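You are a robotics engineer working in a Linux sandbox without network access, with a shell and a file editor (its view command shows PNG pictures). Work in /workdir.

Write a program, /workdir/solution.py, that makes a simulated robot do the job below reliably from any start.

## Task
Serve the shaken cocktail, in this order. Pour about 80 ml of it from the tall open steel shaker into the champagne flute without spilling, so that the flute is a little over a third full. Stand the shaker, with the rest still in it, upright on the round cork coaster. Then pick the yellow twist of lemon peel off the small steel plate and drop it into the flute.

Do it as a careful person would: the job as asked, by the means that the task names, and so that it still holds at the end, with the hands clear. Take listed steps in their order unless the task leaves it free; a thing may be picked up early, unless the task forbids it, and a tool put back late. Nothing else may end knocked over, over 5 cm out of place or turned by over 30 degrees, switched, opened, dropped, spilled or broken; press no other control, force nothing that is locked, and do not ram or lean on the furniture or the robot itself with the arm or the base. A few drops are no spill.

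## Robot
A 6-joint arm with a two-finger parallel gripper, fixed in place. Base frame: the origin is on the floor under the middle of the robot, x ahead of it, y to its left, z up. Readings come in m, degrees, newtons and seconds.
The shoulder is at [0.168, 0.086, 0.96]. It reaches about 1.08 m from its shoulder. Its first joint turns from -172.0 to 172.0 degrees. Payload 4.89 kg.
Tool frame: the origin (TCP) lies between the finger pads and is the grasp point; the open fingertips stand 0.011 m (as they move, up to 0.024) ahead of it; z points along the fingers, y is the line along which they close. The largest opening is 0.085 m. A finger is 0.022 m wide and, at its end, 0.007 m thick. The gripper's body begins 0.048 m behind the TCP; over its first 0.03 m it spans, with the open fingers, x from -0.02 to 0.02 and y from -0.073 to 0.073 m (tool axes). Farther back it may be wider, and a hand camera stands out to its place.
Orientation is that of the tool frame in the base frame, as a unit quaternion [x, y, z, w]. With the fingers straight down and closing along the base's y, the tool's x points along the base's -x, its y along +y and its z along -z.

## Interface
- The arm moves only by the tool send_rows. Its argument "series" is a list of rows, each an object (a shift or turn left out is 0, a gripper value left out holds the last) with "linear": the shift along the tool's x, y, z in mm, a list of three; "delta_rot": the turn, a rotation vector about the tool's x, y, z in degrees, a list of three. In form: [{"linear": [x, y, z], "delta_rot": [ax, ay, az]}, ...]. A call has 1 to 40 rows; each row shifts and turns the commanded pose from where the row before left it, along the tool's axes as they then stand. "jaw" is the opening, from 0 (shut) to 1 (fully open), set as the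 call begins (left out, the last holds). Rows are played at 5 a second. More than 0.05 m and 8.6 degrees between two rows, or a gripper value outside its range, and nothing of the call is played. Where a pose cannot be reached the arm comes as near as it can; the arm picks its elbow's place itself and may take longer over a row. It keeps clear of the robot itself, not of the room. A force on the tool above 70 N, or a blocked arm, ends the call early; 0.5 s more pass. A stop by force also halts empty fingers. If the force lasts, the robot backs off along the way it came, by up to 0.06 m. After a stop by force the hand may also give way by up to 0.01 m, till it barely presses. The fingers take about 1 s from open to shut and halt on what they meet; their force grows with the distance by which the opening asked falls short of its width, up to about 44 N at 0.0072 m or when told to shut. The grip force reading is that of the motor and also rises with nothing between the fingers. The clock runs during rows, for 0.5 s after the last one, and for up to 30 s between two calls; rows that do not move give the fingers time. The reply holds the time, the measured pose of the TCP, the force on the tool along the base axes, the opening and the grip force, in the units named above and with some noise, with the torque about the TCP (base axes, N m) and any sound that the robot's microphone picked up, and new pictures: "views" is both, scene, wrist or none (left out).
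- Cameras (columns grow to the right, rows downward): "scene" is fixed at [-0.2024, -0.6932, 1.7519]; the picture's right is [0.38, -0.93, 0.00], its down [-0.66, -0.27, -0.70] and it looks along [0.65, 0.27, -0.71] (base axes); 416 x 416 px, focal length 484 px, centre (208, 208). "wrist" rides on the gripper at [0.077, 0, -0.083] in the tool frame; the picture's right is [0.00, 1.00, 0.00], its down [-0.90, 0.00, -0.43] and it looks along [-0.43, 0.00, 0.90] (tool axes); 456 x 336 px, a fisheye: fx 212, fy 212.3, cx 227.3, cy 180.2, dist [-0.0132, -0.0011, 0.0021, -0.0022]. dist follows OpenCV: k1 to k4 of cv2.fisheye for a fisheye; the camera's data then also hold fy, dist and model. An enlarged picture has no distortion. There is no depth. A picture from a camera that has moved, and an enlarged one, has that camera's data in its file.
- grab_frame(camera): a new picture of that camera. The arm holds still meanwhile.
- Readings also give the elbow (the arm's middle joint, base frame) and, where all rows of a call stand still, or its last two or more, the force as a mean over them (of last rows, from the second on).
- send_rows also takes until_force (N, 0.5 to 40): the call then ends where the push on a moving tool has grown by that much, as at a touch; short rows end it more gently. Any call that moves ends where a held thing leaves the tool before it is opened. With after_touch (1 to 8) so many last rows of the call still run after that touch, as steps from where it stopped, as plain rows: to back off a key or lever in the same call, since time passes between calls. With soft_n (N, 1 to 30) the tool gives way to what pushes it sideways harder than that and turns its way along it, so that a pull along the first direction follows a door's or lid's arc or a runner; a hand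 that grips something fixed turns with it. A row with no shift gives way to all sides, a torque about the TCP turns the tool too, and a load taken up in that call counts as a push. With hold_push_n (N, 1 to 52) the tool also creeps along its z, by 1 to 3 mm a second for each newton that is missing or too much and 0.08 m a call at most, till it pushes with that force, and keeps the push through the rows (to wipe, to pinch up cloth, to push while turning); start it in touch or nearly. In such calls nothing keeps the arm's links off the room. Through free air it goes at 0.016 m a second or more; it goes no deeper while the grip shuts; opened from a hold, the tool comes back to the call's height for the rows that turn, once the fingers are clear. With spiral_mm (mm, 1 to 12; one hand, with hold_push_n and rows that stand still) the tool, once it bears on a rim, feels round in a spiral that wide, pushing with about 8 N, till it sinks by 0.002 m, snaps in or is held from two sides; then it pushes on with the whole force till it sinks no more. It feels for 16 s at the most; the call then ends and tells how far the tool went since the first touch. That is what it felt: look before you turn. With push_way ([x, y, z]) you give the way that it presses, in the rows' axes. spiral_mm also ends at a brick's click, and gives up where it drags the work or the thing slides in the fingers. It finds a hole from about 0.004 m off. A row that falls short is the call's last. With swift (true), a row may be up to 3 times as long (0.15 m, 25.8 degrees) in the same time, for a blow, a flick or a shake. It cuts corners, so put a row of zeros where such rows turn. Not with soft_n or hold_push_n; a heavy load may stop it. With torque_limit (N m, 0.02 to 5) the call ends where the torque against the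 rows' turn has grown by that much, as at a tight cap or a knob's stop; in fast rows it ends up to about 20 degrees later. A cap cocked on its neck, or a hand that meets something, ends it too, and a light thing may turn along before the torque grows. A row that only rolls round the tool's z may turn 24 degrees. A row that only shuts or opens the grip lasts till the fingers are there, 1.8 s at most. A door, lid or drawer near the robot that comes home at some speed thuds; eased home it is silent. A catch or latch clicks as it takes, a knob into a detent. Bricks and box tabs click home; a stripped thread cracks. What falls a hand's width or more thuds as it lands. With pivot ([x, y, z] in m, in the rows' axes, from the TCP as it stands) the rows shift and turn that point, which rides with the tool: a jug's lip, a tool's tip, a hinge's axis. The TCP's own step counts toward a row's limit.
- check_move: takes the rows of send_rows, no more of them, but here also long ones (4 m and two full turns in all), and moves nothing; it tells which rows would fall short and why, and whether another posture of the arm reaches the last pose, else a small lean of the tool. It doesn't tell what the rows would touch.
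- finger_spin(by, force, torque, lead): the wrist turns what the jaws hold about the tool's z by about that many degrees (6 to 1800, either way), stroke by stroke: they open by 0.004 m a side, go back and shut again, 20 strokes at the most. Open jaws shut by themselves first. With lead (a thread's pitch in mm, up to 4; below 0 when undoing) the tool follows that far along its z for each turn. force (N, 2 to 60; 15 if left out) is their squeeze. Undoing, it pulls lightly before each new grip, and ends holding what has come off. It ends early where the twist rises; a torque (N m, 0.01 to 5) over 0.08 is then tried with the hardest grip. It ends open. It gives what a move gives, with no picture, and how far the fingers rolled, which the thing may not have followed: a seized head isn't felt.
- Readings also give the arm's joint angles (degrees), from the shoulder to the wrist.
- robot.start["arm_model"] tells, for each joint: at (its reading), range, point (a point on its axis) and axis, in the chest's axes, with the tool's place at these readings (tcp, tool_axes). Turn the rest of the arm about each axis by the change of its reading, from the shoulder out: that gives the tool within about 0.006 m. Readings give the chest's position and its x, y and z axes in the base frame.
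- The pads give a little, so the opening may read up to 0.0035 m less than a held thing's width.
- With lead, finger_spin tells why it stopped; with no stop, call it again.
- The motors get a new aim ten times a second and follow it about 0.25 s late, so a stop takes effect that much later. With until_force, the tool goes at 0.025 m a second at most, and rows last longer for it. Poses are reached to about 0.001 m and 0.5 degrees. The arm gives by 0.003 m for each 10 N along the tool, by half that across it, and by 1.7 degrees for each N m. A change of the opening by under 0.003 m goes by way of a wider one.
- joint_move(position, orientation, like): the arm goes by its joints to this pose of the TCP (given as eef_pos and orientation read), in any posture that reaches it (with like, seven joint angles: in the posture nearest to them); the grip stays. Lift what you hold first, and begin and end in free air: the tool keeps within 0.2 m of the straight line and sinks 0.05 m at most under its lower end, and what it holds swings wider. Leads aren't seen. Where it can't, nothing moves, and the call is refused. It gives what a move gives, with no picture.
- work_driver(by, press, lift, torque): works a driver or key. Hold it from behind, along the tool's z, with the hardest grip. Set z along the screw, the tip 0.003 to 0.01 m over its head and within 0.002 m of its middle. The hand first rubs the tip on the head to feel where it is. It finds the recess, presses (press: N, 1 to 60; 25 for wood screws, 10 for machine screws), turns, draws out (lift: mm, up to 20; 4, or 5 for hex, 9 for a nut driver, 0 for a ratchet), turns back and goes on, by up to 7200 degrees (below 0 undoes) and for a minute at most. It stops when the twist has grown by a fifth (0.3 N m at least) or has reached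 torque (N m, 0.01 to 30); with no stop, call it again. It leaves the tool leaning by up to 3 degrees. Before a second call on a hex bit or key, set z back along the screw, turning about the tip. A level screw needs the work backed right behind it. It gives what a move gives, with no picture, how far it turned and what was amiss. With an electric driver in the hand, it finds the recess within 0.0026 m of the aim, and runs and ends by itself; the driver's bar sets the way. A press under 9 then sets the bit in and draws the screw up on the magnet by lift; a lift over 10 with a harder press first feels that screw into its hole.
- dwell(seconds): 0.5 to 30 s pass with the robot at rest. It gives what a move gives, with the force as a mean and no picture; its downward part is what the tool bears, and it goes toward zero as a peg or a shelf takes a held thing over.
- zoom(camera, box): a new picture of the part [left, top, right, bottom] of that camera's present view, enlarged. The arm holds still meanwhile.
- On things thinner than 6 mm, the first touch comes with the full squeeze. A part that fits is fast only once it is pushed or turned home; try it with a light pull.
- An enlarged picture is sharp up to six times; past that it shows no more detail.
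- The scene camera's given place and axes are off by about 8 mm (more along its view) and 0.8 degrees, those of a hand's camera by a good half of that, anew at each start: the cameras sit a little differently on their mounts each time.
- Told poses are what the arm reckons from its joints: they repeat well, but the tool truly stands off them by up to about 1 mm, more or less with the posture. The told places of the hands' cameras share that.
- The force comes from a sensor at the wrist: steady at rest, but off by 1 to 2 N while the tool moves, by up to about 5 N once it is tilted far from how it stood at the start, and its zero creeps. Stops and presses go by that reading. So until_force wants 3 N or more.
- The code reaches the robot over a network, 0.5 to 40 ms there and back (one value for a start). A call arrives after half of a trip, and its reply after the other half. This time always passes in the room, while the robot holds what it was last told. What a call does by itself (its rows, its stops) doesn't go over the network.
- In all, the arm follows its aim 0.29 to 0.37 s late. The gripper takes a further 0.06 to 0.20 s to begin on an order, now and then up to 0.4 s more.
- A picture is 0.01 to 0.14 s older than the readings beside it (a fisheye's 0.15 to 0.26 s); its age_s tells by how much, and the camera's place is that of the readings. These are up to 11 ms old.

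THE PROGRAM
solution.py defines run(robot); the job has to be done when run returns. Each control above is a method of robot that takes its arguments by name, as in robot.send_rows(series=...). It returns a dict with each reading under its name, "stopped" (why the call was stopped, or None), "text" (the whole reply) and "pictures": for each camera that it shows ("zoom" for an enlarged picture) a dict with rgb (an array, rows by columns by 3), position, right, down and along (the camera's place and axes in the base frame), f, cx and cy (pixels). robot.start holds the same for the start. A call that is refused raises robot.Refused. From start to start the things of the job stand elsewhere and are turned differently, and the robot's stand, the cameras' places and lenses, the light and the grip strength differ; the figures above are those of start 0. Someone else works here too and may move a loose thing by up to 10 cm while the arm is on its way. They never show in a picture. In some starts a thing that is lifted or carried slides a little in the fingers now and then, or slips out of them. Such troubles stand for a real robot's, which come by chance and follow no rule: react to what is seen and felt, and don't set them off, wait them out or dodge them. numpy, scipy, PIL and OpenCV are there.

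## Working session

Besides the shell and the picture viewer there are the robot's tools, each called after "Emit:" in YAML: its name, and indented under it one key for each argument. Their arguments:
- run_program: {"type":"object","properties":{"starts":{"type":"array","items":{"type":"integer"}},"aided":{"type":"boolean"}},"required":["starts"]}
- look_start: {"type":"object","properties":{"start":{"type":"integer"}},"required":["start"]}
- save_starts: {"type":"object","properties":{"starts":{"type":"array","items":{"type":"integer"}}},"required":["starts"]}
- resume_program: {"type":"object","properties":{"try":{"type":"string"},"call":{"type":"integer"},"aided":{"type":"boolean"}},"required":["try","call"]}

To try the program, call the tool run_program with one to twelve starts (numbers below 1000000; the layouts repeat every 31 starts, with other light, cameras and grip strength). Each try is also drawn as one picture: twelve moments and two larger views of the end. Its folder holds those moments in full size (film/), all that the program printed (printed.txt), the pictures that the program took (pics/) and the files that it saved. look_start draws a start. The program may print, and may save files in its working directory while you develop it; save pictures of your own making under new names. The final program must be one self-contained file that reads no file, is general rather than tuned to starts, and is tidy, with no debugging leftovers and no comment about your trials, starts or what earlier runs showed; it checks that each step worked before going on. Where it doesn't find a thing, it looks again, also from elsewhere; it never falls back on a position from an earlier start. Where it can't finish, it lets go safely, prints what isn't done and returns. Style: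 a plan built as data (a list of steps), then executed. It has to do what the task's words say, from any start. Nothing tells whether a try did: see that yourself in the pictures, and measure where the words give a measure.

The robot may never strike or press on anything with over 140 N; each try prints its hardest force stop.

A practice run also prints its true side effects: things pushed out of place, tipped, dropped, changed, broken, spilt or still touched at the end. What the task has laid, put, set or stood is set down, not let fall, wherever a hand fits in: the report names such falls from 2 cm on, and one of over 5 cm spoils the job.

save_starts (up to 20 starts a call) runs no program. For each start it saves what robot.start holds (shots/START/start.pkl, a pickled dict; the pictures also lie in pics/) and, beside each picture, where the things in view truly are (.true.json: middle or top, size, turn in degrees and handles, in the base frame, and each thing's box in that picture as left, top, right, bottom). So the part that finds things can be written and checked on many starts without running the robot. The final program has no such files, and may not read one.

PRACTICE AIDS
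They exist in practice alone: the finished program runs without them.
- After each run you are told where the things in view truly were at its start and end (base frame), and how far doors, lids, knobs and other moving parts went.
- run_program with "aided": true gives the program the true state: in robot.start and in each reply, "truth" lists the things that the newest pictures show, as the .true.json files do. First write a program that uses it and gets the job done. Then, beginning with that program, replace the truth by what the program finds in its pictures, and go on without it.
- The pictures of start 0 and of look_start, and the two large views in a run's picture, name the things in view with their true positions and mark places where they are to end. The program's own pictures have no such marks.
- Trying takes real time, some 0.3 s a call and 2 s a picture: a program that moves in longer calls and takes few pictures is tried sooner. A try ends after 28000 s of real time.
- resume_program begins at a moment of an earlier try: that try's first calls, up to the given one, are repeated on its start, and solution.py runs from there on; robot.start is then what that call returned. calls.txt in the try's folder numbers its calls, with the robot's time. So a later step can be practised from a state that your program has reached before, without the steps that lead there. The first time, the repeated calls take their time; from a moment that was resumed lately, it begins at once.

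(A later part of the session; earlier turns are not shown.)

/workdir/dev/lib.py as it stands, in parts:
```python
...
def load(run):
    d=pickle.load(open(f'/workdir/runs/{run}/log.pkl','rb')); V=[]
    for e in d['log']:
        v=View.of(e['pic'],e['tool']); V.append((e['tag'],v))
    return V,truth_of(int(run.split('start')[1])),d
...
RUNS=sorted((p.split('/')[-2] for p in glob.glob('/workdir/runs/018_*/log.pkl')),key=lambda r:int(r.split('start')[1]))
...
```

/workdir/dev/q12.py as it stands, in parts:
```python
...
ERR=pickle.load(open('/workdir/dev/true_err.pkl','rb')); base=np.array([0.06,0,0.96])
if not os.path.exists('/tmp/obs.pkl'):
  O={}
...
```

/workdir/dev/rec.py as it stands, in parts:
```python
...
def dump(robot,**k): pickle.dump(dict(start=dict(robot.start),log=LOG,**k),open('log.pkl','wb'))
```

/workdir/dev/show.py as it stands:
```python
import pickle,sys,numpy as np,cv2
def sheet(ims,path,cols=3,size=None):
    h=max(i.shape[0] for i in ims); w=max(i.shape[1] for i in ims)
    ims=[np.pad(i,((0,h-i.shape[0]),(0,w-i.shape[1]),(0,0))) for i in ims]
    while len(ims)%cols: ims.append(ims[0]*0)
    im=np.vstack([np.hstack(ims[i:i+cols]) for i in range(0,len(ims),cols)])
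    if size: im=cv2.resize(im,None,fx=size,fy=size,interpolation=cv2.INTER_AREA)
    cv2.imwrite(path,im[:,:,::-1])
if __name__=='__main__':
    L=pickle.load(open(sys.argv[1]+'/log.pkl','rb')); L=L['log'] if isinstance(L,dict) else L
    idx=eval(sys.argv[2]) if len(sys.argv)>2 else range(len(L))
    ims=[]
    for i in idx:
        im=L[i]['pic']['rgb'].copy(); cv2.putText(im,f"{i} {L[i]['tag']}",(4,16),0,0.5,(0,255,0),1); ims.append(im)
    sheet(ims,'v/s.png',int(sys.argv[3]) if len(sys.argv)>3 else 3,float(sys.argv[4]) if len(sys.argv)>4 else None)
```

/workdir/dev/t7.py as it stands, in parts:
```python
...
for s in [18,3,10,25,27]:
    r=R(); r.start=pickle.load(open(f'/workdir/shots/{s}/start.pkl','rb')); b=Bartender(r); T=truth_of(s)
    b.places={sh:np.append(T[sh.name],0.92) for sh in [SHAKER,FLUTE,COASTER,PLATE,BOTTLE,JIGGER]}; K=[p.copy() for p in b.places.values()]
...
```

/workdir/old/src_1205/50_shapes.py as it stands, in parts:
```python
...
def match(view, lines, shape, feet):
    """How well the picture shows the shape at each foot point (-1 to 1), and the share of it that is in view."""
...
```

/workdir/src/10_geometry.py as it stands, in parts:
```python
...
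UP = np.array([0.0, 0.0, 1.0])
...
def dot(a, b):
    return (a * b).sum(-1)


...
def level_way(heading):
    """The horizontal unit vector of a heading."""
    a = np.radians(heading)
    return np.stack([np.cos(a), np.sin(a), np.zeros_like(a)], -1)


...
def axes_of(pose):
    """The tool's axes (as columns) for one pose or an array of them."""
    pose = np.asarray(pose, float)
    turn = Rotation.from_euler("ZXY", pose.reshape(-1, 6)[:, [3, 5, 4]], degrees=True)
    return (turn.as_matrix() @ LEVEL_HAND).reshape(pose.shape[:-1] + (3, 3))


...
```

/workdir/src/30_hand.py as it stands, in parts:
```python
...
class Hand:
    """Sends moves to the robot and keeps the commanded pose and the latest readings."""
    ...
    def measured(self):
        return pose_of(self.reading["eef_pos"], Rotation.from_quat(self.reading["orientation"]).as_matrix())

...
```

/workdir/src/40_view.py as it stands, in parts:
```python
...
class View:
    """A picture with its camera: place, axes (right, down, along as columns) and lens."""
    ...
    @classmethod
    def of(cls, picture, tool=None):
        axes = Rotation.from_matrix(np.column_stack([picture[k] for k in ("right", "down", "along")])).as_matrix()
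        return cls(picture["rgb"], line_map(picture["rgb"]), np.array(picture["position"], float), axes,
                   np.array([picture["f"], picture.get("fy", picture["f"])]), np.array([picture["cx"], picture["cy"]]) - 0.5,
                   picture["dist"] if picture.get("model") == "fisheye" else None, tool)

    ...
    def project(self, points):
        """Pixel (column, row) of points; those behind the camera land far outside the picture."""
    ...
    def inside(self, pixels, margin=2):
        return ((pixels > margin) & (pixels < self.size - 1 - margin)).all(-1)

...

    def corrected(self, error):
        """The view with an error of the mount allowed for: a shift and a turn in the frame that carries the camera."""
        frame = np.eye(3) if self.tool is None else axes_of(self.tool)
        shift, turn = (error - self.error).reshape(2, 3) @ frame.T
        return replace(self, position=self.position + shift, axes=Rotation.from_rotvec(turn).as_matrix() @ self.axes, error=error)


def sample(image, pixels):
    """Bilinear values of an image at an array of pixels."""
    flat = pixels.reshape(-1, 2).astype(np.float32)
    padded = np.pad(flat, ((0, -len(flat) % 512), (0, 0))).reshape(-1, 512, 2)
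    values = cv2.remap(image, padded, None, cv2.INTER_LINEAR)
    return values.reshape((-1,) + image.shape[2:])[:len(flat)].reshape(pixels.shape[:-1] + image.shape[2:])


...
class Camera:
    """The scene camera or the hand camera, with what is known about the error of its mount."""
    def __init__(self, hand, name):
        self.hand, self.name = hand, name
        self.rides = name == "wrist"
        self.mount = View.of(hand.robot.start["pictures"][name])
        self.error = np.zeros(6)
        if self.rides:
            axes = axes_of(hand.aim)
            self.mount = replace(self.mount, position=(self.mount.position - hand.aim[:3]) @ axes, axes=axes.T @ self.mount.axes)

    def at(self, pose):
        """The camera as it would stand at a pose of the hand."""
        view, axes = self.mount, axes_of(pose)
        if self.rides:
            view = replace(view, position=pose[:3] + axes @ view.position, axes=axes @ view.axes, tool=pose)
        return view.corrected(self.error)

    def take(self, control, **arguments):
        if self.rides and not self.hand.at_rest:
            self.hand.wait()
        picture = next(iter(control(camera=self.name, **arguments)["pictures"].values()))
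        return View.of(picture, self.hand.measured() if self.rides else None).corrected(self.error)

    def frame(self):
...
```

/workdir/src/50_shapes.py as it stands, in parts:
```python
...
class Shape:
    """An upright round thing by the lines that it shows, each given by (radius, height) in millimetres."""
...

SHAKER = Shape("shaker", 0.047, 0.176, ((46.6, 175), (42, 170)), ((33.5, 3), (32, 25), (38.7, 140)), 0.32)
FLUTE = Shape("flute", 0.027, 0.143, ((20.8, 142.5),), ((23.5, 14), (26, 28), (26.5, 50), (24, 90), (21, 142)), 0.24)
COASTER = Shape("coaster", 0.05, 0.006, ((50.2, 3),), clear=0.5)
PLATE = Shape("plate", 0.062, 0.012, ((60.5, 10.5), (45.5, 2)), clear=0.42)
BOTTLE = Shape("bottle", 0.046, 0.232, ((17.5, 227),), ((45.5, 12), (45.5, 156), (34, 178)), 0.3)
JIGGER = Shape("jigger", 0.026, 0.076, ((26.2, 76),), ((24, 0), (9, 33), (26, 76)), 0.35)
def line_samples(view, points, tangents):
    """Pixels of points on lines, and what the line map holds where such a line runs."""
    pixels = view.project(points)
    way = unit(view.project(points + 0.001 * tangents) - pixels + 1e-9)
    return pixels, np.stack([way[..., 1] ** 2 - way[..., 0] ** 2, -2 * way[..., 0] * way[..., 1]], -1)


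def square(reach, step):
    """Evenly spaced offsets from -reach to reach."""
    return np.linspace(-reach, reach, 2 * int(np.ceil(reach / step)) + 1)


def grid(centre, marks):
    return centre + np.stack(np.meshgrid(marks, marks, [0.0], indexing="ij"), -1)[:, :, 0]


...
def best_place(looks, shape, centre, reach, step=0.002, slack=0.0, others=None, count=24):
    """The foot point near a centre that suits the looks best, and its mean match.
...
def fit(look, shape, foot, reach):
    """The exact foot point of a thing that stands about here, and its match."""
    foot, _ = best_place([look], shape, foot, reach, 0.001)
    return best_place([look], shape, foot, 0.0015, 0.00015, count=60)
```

```bash
cd /workdir && cat > dev/q13.py <<'EOF'
exec(open('/workdir/dev/lib.py').read())
ims=[]
for run in ['018_start94','018_start97','018_start110']:
    d=pickle.load(open(f'/workdir/runs/{run}/log.pkl','rb')); L=d['log']
    for i in (5,9,13): ims.append(np.hstack([L[i]['pic']['rgb'][270:,60:260],L[i+2]['pic']['rgb'][270:,200:400]]))
ims=[cv2.resize((255*(i/255.)**0.7).astype(np.uint8),None,fx=1.5,fy=1.5,interpolation=cv2.INTER_CUBIC) for i in ims]
sheet(ims,'v/s.png',3)
EOF
python3 dev/q13.py; cp v/s.png v/s1.png; python3 dev/show.py runs/018_start110 "[18,38,39,40,41,42,43,44]" 4 0.9
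```

```text
(no output)
```

View /workdir/v/s1.png

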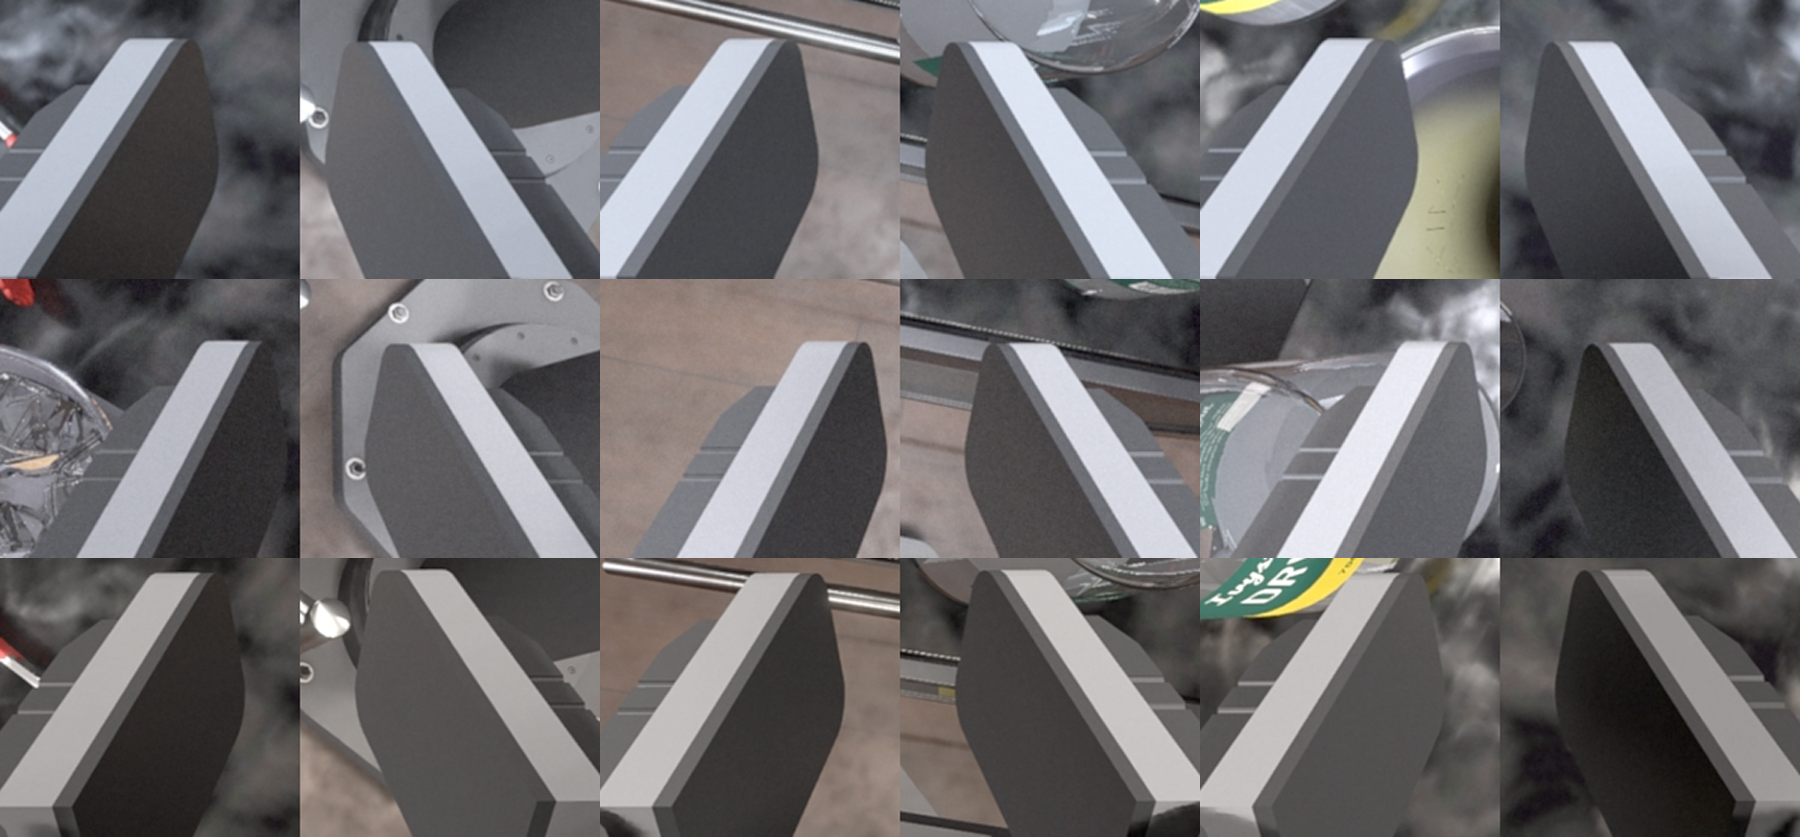

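View /workdir/v/s.png

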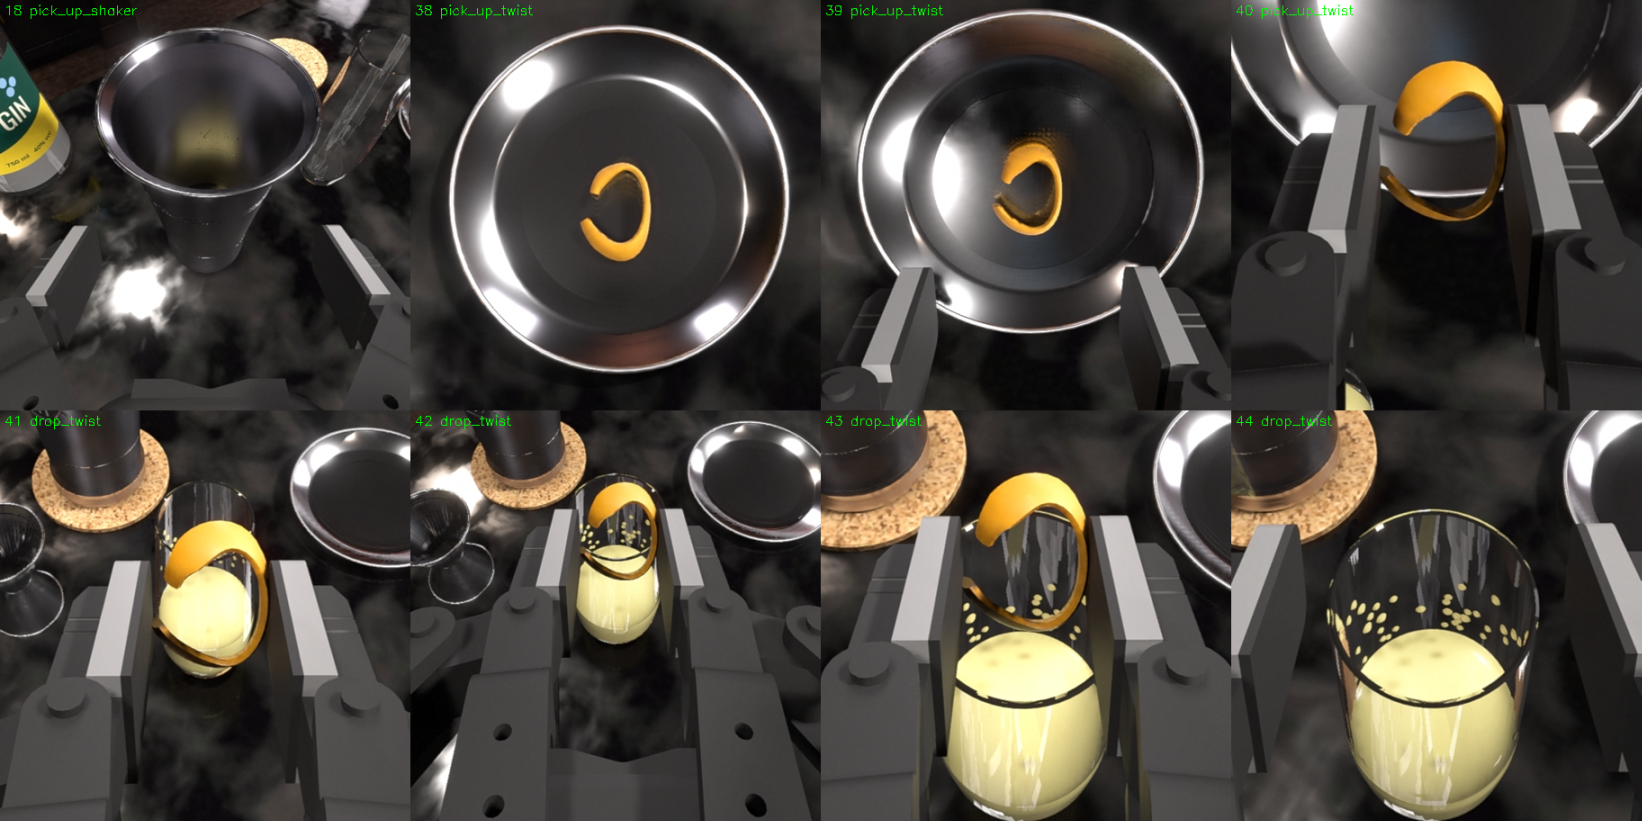

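```bash
cd /workdir && python3 - <<'EOF'
p='src/50_shapes.py'; s=open(p).read()
s=s.replace('''def square(reach, step):''','''def line_match(look, points, tangents):
    """How well the views of a look show each set of lines, up to about 1."""
    found = shown = 0
    for view in look:
        pixels, expected = line_samples(view, points, tangents)
        lines = sample(view.lines, pixels)
        found, shown = found + dot(lines[..., :2], expected).mean(-1), shown + lines[..., 2].mean(-1)
    return found / np.maximum(shown, 0.7)


def square(reach, step):''')
s+='''

def find_fingertip(looks, side):
    """The tip of an open finger's upper face in the tool's frame: where it is, where it seems to be, and its match."""
    inner, outer, tip = side * 0.0440, side * 0.0496, np.array([0.011, side * 0.0468, 0.011])
    lines = [([0.011, y, z], [0, 0, 1]) for y in (inner, outer) for z in np.linspace(-0.015, 0.008, 12)]
    lines += [([0.011, y, 0.011], [0, 1, 0]) for y in np.linspace(inner, outer, 10)]
    points, tangents = np.array(lines).transpose(1, 0, 2)
    shift = np.zeros(3)
    for reach, step in [(0.02, 0.0003), (0.0004, 0.00005)]:
        shifts = shift + grid(0.0, square(reach, step)).reshape(-1, 3)[:, [2, 0, 1]]
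        score = 0
        for look in looks:
            place, axes = look[0].tool[:3], axes_of(look[0].tool)
            near = [view for view in look if view.inside(view.project(place + axes @ tip), -20)]
            score = score + line_match(near, place + (shifts[:, None] + points) @ axes.T, tangents @ axes.T) / len(looks)
        shift = shifts[np.argmax(score)]
    return tip, tip + shift, np.max(score)
'''
open(p,'w').write(s)
EOF
cat > dev/q14.py <<'EOF'
exec(open('/workdir/dev/lib.py').read())
O=pickle.load(open('/tmp/obs.pkl','rb')); R=[]; ims=[]
for run in RUNS:
    V,T,d=load(run); obs=O[run]
    def res(x): return np.r_[np.ravel([(v.corrected(x).project(P)-u)/v.focal*(r:=np.linalg.norm(P-v.position))/(0.0003+0.002*r) for v,u,P,*_ in obs]),x/np.repeat([0.005,0.01],3)]
    e=optimize.least_squares(res,np.zeros(6),x_scale=0.001,loss='soft_l1').x
    looks=[[v.corrected(e) for _,v in V[4*k:4*k+4]] for k in (1,2,3)]; t=time.time()
    F=[find_fingertip(looks,s) for s in (-1,1)]; R.append(np.r_[(F[0][1]-F[0][0])[1:],(F[1][1]-F[1][0])[1:]]*1e3)
    print(run[9:],R[-1].round(1),round(F[0][2],2),round(F[1][2],2),(e*1e3).round(0),round(time.time()-t,1))
    v=looks[0][1]; im=cv2.resize((255*(v.rgb/255.)**0.7).astype(np.uint8),None,fx=2,fy=2,interpolation=cv2.INTER_CUBIC); sh=F[0][1]-F[0][0]
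    for y in (-0.04265,-0.044,-0.0496):
        for z in (-0.015,-0.005,0.005,0.011): u=(v.project(v.tool[:3]+axes_of(v.tool)@([0.011,y,z]+sh))+0.5)*2-0.5; cv2.circle(im,(round(u[0]),round(u[1])),1,(255,0,0),-1)
    ims.append(im[540:,120:500])
print(np.median(R,0),np.std(R,0)); sheet(ims[:8],'v/s.png',4)
EOF
python3 dev/q14.py
```

```text
94 [ 0.  -2.6  0.2 -3.7] 0.71 0.51 [-1.  3. -5. -2. 10.  4.] 1.1
96 [-0.4 -2.4  0.2 -2.2] 0.65 0.74 [-1.  2. -4. -5.  1. -3.] 1.0
97 [-0.1 -1.8 -1.5 -2. ] 0.56 0.64 [ 5. -4. -6.  7. -0. -1.] 1.1
98 [ 0.  -2.1 -1.3 -3.7] 0.52 0.55 [-2.  1. -4.  8.  1. -9.] 1.0
102 [ 0.8 -2.1  1.8 -1.3] 0.57 0.66 [ -1.  -4. -10.   4.   3.  -1.] 0.9
103 [ 0.1 -2.1 -0.2 -1.3] 0.55 0.61 [-2. -3. -2. -7.  0.  4.] 1.0
105 [ 0.1 -2.7 -1.1 -3. ] 0.66 0.64 [ 2. -2.  3. -3. -7.  3.] 0.7
109 [ 1.1 -3.7 -1.4 -3.5] 0.62 0.63 [  3.   0.   5.   6.  -2. -10.] 1.0
110 [-0.9 -1.5 -1.1 -1.4] 0.52 0.59 [-4. -3. -4. -7. -0.  1.] 1.0
111 [-1.  -2.6  1.2 -2.5] 0.51 0.51 [-3.  0. -0.  2. -3. -2.] 1.0
114 [-0.5 -1.4  0.1 -1.4] 0.73 0.68 [-3. -2. -1.  3. -7. -0.] 1.0
120 [ 0.4 -1.8  0.3 -1.5] 0.66 0.6 [ 1.  3. -4.  3.  2. -7.] 0.9
[ 0.     -2.1146 -0.0743 -2.1146] [0.6018 0.5922 1.0319 0.9133]
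```

View /workdir/v/s.png

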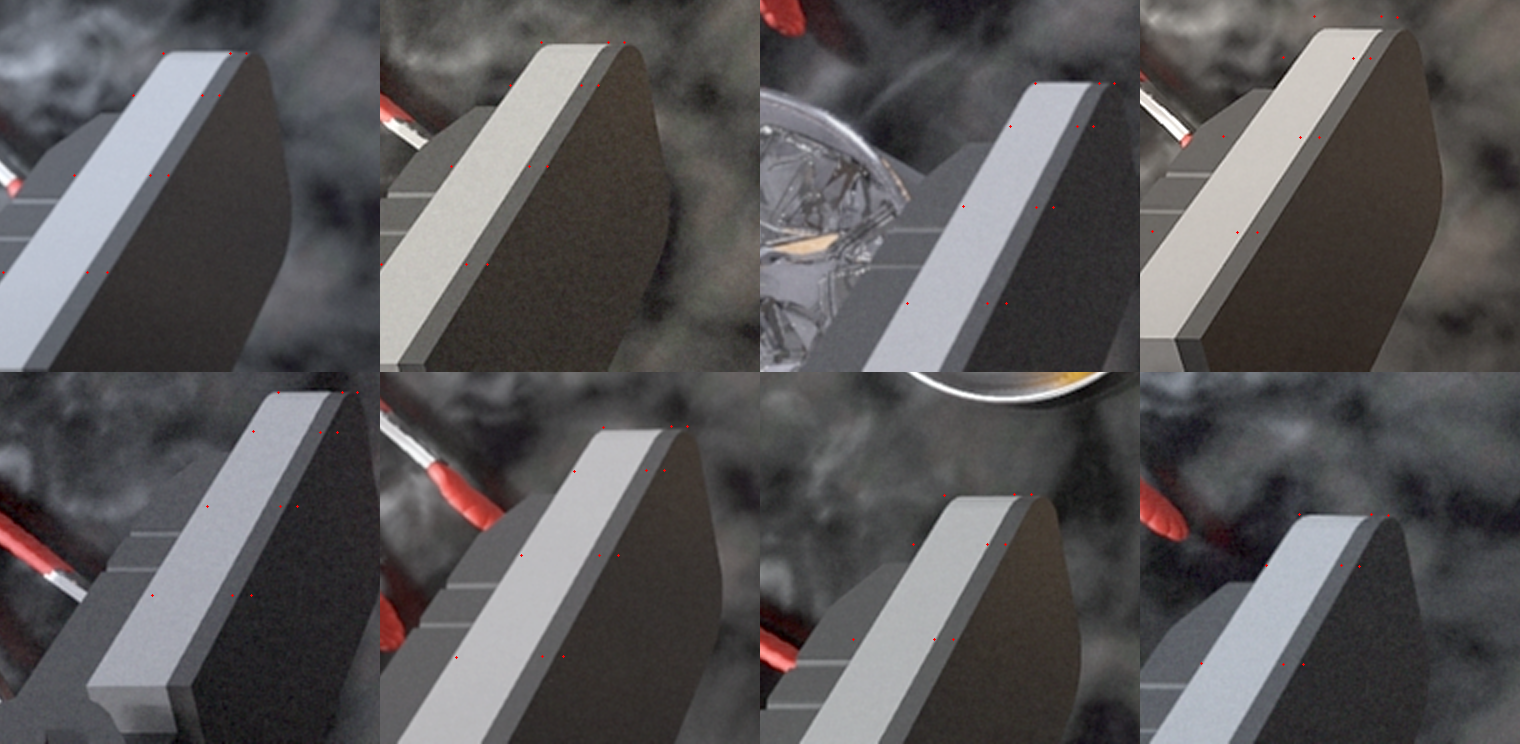

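```bash
cd /workdir && python3 - <<'EOF'
p='src/40_view.py'; s=open(p).read()
s=s.replace("def of(cls, picture, tool=None):","def of(cls, picture):").replace('''picture["dist"] if picture.get("model") == "fisheye" else None, tool)''','''picture["dist"] if picture.get("model") == "fisheye" else None)''')
s=s.replace('''        picture = next(iter(control(camera=self.name, **arguments)["pictures"].values()))
        return View.of(picture, self.hand.measured() if self.rides else None).corrected(self.error)
''','''        view = View.of(next(iter(control(camera=self.name, **arguments)["pictures"].values())))
        return replace(self.at(self.hand.measured()), rgb=view.rgb, lines=view.lines, focal=view.focal,
                       centre=view.centre, fisheye=view.fisheye)
''')
open(p,'w').write(s)
p='dev/lib.py'; s=open(p).read()
s=s.replace('''    for e in d['log']:
        v=View.of(e['pic'],e['tool']); V.append((e['tag'],v))''','''    class R: start=d['start']
    h=Hand(R); d['cams']={n:Camera(h,n) for n in ('wrist','scene')}
    for e in d['log']:
        v=View.of(e['pic']); V.append((e['tag'],replace(d['cams'][e['cam']].at(e['tool'] if e['tool'] is not None else e['aim']),rgb=v.rgb,lines=v.lines,focal=v.focal,centre=v.centre,fisheye=v.fisheye)))''')
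open(p,'w').write(s)
EOF
rm /tmp/obs.pkl; python3 dev/q12.py | cut -c1-60 >/dev/null; cat > dev/q15.py <<'EOF'
exec(open('/workdir/dev/lib.py').read())
O=pickle.load(open('/tmp/obs.pkl','rb')); R=[]; E={}
for run in RUNS:
    V,T,d=load(run); obs=O[run]
    def res(x): return np.r_[np.ravel([(v.corrected(x).project(P)-u)/v.focal*(r:=np.linalg.norm(P-v.position))/(0.0003+0.002*r) for v,u,P,*_ in obs]),x/np.repeat([0.005,0.01],3)]
    e=optimize.least_squares(res,np.zeros(6),x_scale=0.001,loss='soft_l1').x; E[run]=e
    looks=[[v.corrected(e) for _,v in V[4*k:4*k+4]] for k in (1,2,3)]; row=[]
    for s in (-1,1):
        tip,seen,m=find_fingertip(looks,s); ys=np.arange(0.040,0.053,0.00005); P=np.stack(np.broadcast_arrays(0.011,s*ys[:,None],np.linspace(-0.015,0.005,20)),-1)+[0,(seen-tip)[1],0]
        S=sum(line_match(l,l[0].tool[:3]+P@axes_of(l[0].tool).T,axes_of(l[0].tool)[:,2]) for l in looks)/3
        pk=[ys[(ys>a)&(ys<b)][S[(ys>a)&(ys<b)].argmax()]+s*(seen-tip)[1] for a,b in [(0.0418,0.0433),(0.0433,0.045),(0.048,0.051)]]
        row+=[*pk,seen[2],m/1e3]
    R.append(np.array(row)*1e3); print(run[9:],R[-1].round(1))
print(np.median(R,0).round(2),np.std(R,0).round(2))
M=[]
for s in range(31):
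    class Rb: start=pickle.load(open(f'/workdir/shots/{s}/start.pkl','rb'))
    M.append(Camera(Hand(Rb),'wrist').mount.position)
print(np.mean(M,0),np.std(M,0))
EOF
python3 dev/q15.py
```

```text
94 [42.  43.6 48.7  7.8  0.8 42.2 43.8 48.7  6.5  0.8]
96 [43.  44.6 49.7  8.2  0.7 42.5 44.1 49.1  8.3  0.8]
97 [42.2 43.9 48.9  9.1  0.8 41.9 43.5 48.6  9.2  0.8]
98 [42.1 43.7 48.7  8.1  0.8 41.9 43.4 48.4  8.1  0.8]
102 [42.8 44.4 49.5  7.7  0.7 43.2 44.8 49.9  8.3  0.8]
103 [42.6 44.2 49.3  8.7  0.7 42.6 44.2 49.3  9.2  0.8]
105 [42.  43.6 48.6  8.3  0.8 42.3 43.9 48.9  8.5  0.7]
109 [42.3 43.9 48.9  7.4  0.7 41.4 43.  47.9  7.2  0.7]
110 [43.4 45.  50.1  8.5  0.7 41.7 43.3 48.4  8.8  0.8]
111 [43.3 45.  50.1  8.6  0.7 43.  44.7 49.7  8.3  0.8]
114 [43.2 44.8 49.9  8.9  0.8 42.3 43.9 49.1  8.7  0.7]
120 [43.  44.6 49.7  9.1  0.7 42.5 44.1 49.3  9.4  0.7]
[42.68 44.28 49.35  8.36  0.74 42.3  43.9  48.98  8.39  0.76] [0.52 0.52 0.55 0.53 0.03 0.51 0.53 0.56 0.8  0.03]
[ 0.0769  0.0001 -0.083 ] [0.0004 0.0004 0.0002]
```

```bash
cd /workdir && python3 - <<'EOF'
p='src/50_shapes.py'; s=open(p).read()
i=s.index('def find_fingertip')
s=s[:i]+'''def find_fingertip(looks, side):
    """The end of an open finger's light upper face in the tool's frame: where it is, where it seems to be, and its match."""
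    inner, outer, tip = side * 0.0441, side * 0.0492, np.array([0.011, side * 0.0466, 0.0084])
    lines = [([tip[0], y, z], [0, 0, 1]) for y in (inner, outer) for z in np.linspace(-0.015, 0.006, 12)]
    lines += [([tip[0], y, tip[2]], [0, 1, 0]) for y in np.linspace(inner, outer, 10)]
    points, tangents = np.array(lines).transpose(1, 0, 2)
    shift = np.zeros(3)
    for reach, step in [(0.02, 0.0003), (0.0004, 0.00005)]:
        shifts = shift + grid(0.0, square(reach, step)).reshape(-1, 3)[:, [2, 0, 1]]
        score = np.mean([line_match([view.from_hand() for view in look], shifts[:, None] + points, tangents) for look in looks], 0)
        shift = shifts[score.argmax()]
    return tip, tip + shift, score.max()
'''
s=s.replace('''SHAKER = Shape("shaker", 0.047, 0.176, ((46.6, 175), (42, 170))''','''SHAKER = Shape("shaker", 0.047, 0.176, ((46.6, 175), (42, 170))''').replace("((60.5, 10.5), (45.5, 2))","((61, 10.5), (45.5, 2))")
open(p,'w').write(s)
p='src/40_view.py'; s=open(p).read()
s=s.replace('''    def corrected(self, error):''','''    def from_hand(self):
        """The same view in the frame of the tool that carries the camera."""
        axes = axes_of(self.tool)
        return replace(self, position=(self.position - self.tool[:3]) @ axes, axes=axes.T @ self.axes, tool=None)

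    def corrected(self, error):''')
s=s.replace('''            axes = axes_of(hand.aim)
            self.mount = replace(self.mount, position=(self.mount.position - hand.aim[:3]) @ axes, axes=axes.T @ self.mount.axes)
''','''            self.mount = replace(self.mount, tool=hand.aim).from_hand()
''')
open(p,'w').write(s)
EOF
cat > src/55_chart.py <<'EOF'
# ---------------------------------------------------------------- where the things stand

BAR_HEIGHT = 0.92                                 # nominal; measured along with the cameras
UNCERTAINTY = np.array([0.004] * 3 + [0.006] * 3 + [0.01] * 3 + [0.014] * 3 + [0.0015])    # of both mounts and the counter
LANDMARKS = (PLATE, COASTER, JIGGER, SHAKER, BOTTLE)


class Chart:
    """The places of the things, and the errors of the cameras as found from seeing them from several sides."""

    def __init__(self, eye, scene):
        self.eye, self.scene = eye, scene
        self.surface = BAR_HEIGHT
        self.places = {}                          # shape: foot point

    def trued(self, look):
        return [view.corrected((self.scene if view.tool is None else self.eye).error) for view in look]

    def search(self, shape, looks, centre, reach, **options):
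        """Enters a thing where the looks show it best, if they show it clearly."""
        others = {other: foot for other, foot in self.places.items() if other is not shape}
        foot, match = best_place([self.trued(look) for look in looks], shape, np.append(centre[:2], self.surface),
                                 reach, others=others, **options)
        if match > shape.clear:
            self.places[shape] = foot
        return match > shape.clear

    def sightings(self, looks, reach):
        """Yields (shape, view, pixel, point): the fingertips and the middles of the things' rims as each look shows them."""
        hand_looks = [look for look in looks if look[0].tool is not None]
        view = hand_looks[0][0]
        for side in (-1, 1):
            tip, seen, match = find_fingertip(hand_looks, side)
            if match > 0.5:
                yield None, view, view.from_hand().project(seen), view.tool[:3] + axes_of(view.tool) @ tip
        for look, (shape, foot) in itertools.product(looks, self.places.items()):
            seen, match = fit(look, shape, foot, reach * (3 if look[0].tool is None else 1))
            rim = shape.rims[0][1] / 1000 * UP
            if match > shape.clear:
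                yield shape, look[0], look[0].project(seen + rim), foot + rim

    def adjust(self, sightings):
        """Finds the errors of the cameras, the counter's height and the places with which the sightings agree."""
        def shifts_of(values):
            rise = BAR_HEIGHT + values[12] - self.surface
            return {shape: np.append(shift, rise) for shape, shift in zip(self.places, values[13:].reshape(-1, 2))}

        def misfit(values):
            rows, shifts = [values[:13] / UNCERTAINTY, values[13:] / 0.05], shifts_of(values)
            for shape, view, pixel, point in sightings:
                view = view.corrected(values[6:12] if view.tool is None else values[:6])
                spread = 0.0015 if shape is None else 0.001 + 0.002 * np.linalg.norm(point - view.position) ** 0
                rows.append((view.project(point + shifts.get(shape, 0)) - pixel) / view.focal / spread)
            return np.concatenate(rows)

        guess = np.concatenate([self.eye.error, self.scene.error, [self.surface - BAR_HEIGHT], np.zeros(2 * len(self.places))])
        values = optimize.least_squares(misfit, guess, loss="soft_l1", x_scale=0.001).x
        self.places = {shape: self.places[shape] + shift for shape, shift in shifts_of(values).items()}
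        self.eye.error, self.scene.error, self.surface = values[:6], values[6:12], BAR_HEIGHT + values[12]

    def true_up(self, looks):
        for reach in (0.018, 0.005):
            self.adjust(list(self.sightings([self.trued(look) for look in looks], reach)))
EOF
sed -i 's/spread = 0.0015 if shape is None else .*/spread = 0.0015 if shape is None else 0.003          # radians/' src/55_chart.py
cat > dev/q7.py <<'EOF'
exec(open('/workdir/dev/lib.py').read())
def E(p,t): return '%3.1f'%np.linalg.norm((p[:2]-t[:2])*1e3)
def EH(p,t,v): 
    d=np.append(p[:2]-t[:2],0)*1e3; return '%4.1f,%4.1f'%(d@level_way(v.tool[3]),d@level_way(v.tool[3]+90))
for run in RUNS[int(sys.argv[1])::2]:
    V,T,d=load(run); ctr=np.append(np.mean([T[n] for n in ['shaker','coaster','plate','bottle','jigger']],0),0.92); t=time.time()
    looks=[[v for _,v in V[4*k:4*k+4]] for k in range(4)]; ch=Chart(d['cams']['wrist'],d['cams']['scene'])
    for sh in LANDMARKS: ch.search(sh,looks[1:3],ctr,0.4,slack=0.008)
    ch.true_up(looks); ch.search(FLUTE,looks,ctr,0.4,slack=0.002)
    out=[]
    for i,sh in [(16,FLUTE),(17,SHAKER),(18,SHAKER),(21,FLUTE),(23,FLUTE),(33,COASTER)]:
        if i<len(V): v=ch.trued([V[i][1]]); p,m=fit(v,sh,ch.places[sh],0.012); out.append('%d(%2d) %s'%(i,m*100,EH(p,T[sh.name],v[0])))
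    print(run[9:].rjust(3),'dz %4.1f'%((ch.surface-0.92)*1e3),' '.join(sh.name[:2]+' '+E(p,T[sh.name]) for sh,p in ch.places.items()),'|',*out,round(time.time()-t))
    pickle.dump((ch.eye.error,ch.scene.error,ch.surface,{s.name:p for s,p in ch.places.items()}),open(f'/workdir/runs/{run}/cal.pkl','wb'))
EOF
export OMP_NUM_THREADS=1; (python3 dev/q7.py 0 > /tmp/a.txt & python3 dev/q7.py 1 > /tmp/b.txt; wait); cat /tmp/a.txt /tmp/b.txt
```

```text
 94 dz  0.5 pl 3.6 co 3.0 ji 3.0 sh 3.1 bo 2.9 fl 2.6 | 16(61)  1.5, 2.2 17(62)  1.4, 0.1 18(63)  1.3, 0.0 21(49)  0.8,-0.3 23(52)  0.5, 0.8 33(95)  0.8, 1.3 27
 97 dz -0.1 pl 0.2 co 0.6 ji 1.0 sh 0.4 bo 0.3 fl 1.0 | 16(53) -0.3, 0.4 17(55) -0.1,-0.0 18(53) -0.3,-0.0 21(46)  1.4,-0.4 23(38) -0.9,-0.1 33(82)  0.2,-1.9 25
102 dz  1.9 pl 2.5 co 1.8 ji 0.7 sh 3.7 bo 1.0 fl 1.7 | 16(65) -1.4, 0.4 17(53)  0.6, 0.7 18(39) -1.8,-1.4 21(55)  1.0,-2.8 23(47)  1.5, 0.1 33(69) -1.8, 0.0 25
105 dz  1.3 pl 0.9 co 0.2 ji 0.3 sh 1.8 bo 0.7 fl 1.1 | 16(64)  0.2, 0.3 17(55) -0.0, 0.2 18(54) -0.5, 0.0 21(34) -0.5,-2.0 23(51) -0.3, 0.2 33(86)  0.7, 0.9 24
110 dz  1.2 pl 0.6 co 0.7 ji 0.7 sh 0.6 bo 1.2 fl 0.7 | 16(55) -0.4, 0.2 17(53)  0.2,-0.5 18(51) -0.1,-0.7 21(38) -1.3, 1.8 23(60) -0.0, 0.4 33(83)  1.0, 0.7 20
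114 dz  0.6 pl 1.0 co 0.7 ji 0.9 sh 0.7 bo 1.6 fl 0.2 | 16(55) -0.4,-0.6 17(61) -0.1,-0.4 18(64) -0.6,-0.5 21(50) -1.4,-0.8 23(38)  0.3,-0.7 33(74) -0.3,-0.8 24Traceback (most recent call last):
  File "/workdir/dev/q7.py", line 12, in <module>
    if i<len(V): v=ch.trued([V[i][1]]); p,m=fit(v,sh,ch.places[sh],0.012); out.append('%d(%2d) %s'%(i,m*100,EH(p,T[sh.name],v[0])))
                                                                                                            ~~^^^^^^^^^^^^^^^^^^^
  File "/workdir/dev/q7.py", line 4, in EH
    d=np.append(p[:2]-t[:2],0)*1e3; return '%4.1f,%4.1f'%(d@level_way(v.tool[3]),d@level_way(v.tool[3]+90))
                                                                      ~~~~~~^^^
TypeError: 'NoneType' object is not subscriptable
```

```bash
cd /workdir && sed -i 's/if i<len(V): v=/if i<len(V) and V[i][1].tool is not None: v=/' dev/q7.py && python3 dev/q7.py 1
```

```text
 96 dz  2.3 pl 0.2 co 1.3 ji 1.1 sh 1.0 bo 1.2 fl 2.2 | 16(18)  1.8, 0.7 17(52) -0.9, 0.0 18(39) -1.3,-0.5 27
 98 dz  1.3 pl 1.3 co 1.7 ji 1.1 sh 0.4 bo 0.7 fl 1.4 | 16(59) -1.1,-1.6 17(59)  0.3, 0.7 18(53) -0.1,-0.1 21(54) -1.3,-1.5 23(56)  0.6, 1.2 33(67)  0.7, 0.3 30
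103 dz  1.4 pl 1.2 co 1.3 ji 1.0 sh 0.6 bo 0.7 fl 0.4 | 16(56)  0.4,-0.0 17(57)  0.3,-0.0 18(47)  0.1,-0.0 21(50) -0.1,-0.1 23(61) -0.0, 0.6 33(82)  0.7, 0.2 31
109 dz  0.3 pl 1.1 co 2.2 ji 0.7 sh 1.1 bo 2.5 fl 3.0 | 16(46)  1.3,-1.6 17(58)  0.9,-0.3 18(57)  0.7,-0.5 21(39) -0.2,-0.7 23(78)  0.2,-0.2 33(81) -0.1,-0.0 25
111 dz  0.0 pl 0.6 co 0.3 ji 0.1 sh 0.4 bo 1.3 fl 1.1 | 16(53)  0.4,-0.0 17(57)  0.5,-0.0 18(64) -0.4, 0.2 21(70) -0.0,-1.2 23(34)  0.9, 0.2 33(27)  1.1, 1.0 25
120 dz  1.9 pl 1.1 co 1.4 ji 0.8 sh 1.5 bo 0.7 fl 1.0 | 16(46)  0.4, 1.0 17(52) -1.4,-0.0 18(41) -1.9,-0.5 21(44) -0.4,-0.1 23(45) -0.9,-0.4 33(81)  0.6, 0.6 23
```

```bash
cd /workdir && cat >> dev/lib.py <<'EOF'
def loadc(run):
    V,T,d=load(run); we,se,surf,P=pickle.load(open(f'/workdir/runs/{run}/cal.pkl','rb')); d['cams']['wrist'].error=we; d['cams']['scene'].error=se
    return [v.corrected(se if v.tool is None else we) for _,v in V],T,d,surf,P
def pic(run,i,g=0.7): 
    im=pickle.load(open(f'/workdir/runs/{run}/log.pkl','rb'))['log'][i]['pic']['rgb']; return (255*(im/255.)**g).astype(np.uint8)
EOF
python3 - <<'EOF'
exec(open('/workdir/dev/lib.py').read())
ims=[cv2.resize(pic(f'018_start{s}',i),None,fx=1.35,fy=1.35,interpolation=cv2.INTER_CUBIC) for s,i in [(111,20),(111,22),(111,34),(94,20),(97,32),(97,34)]]
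sheet(ims,'/workdir/v/s1.png',3)
sheet([pic('018_start96',16),pic('018_start111',33),pic('018_start105',21),pic('018_start111',23)],'/workdir/v/s.png',4)
EOF
```

```text
(no output)
```

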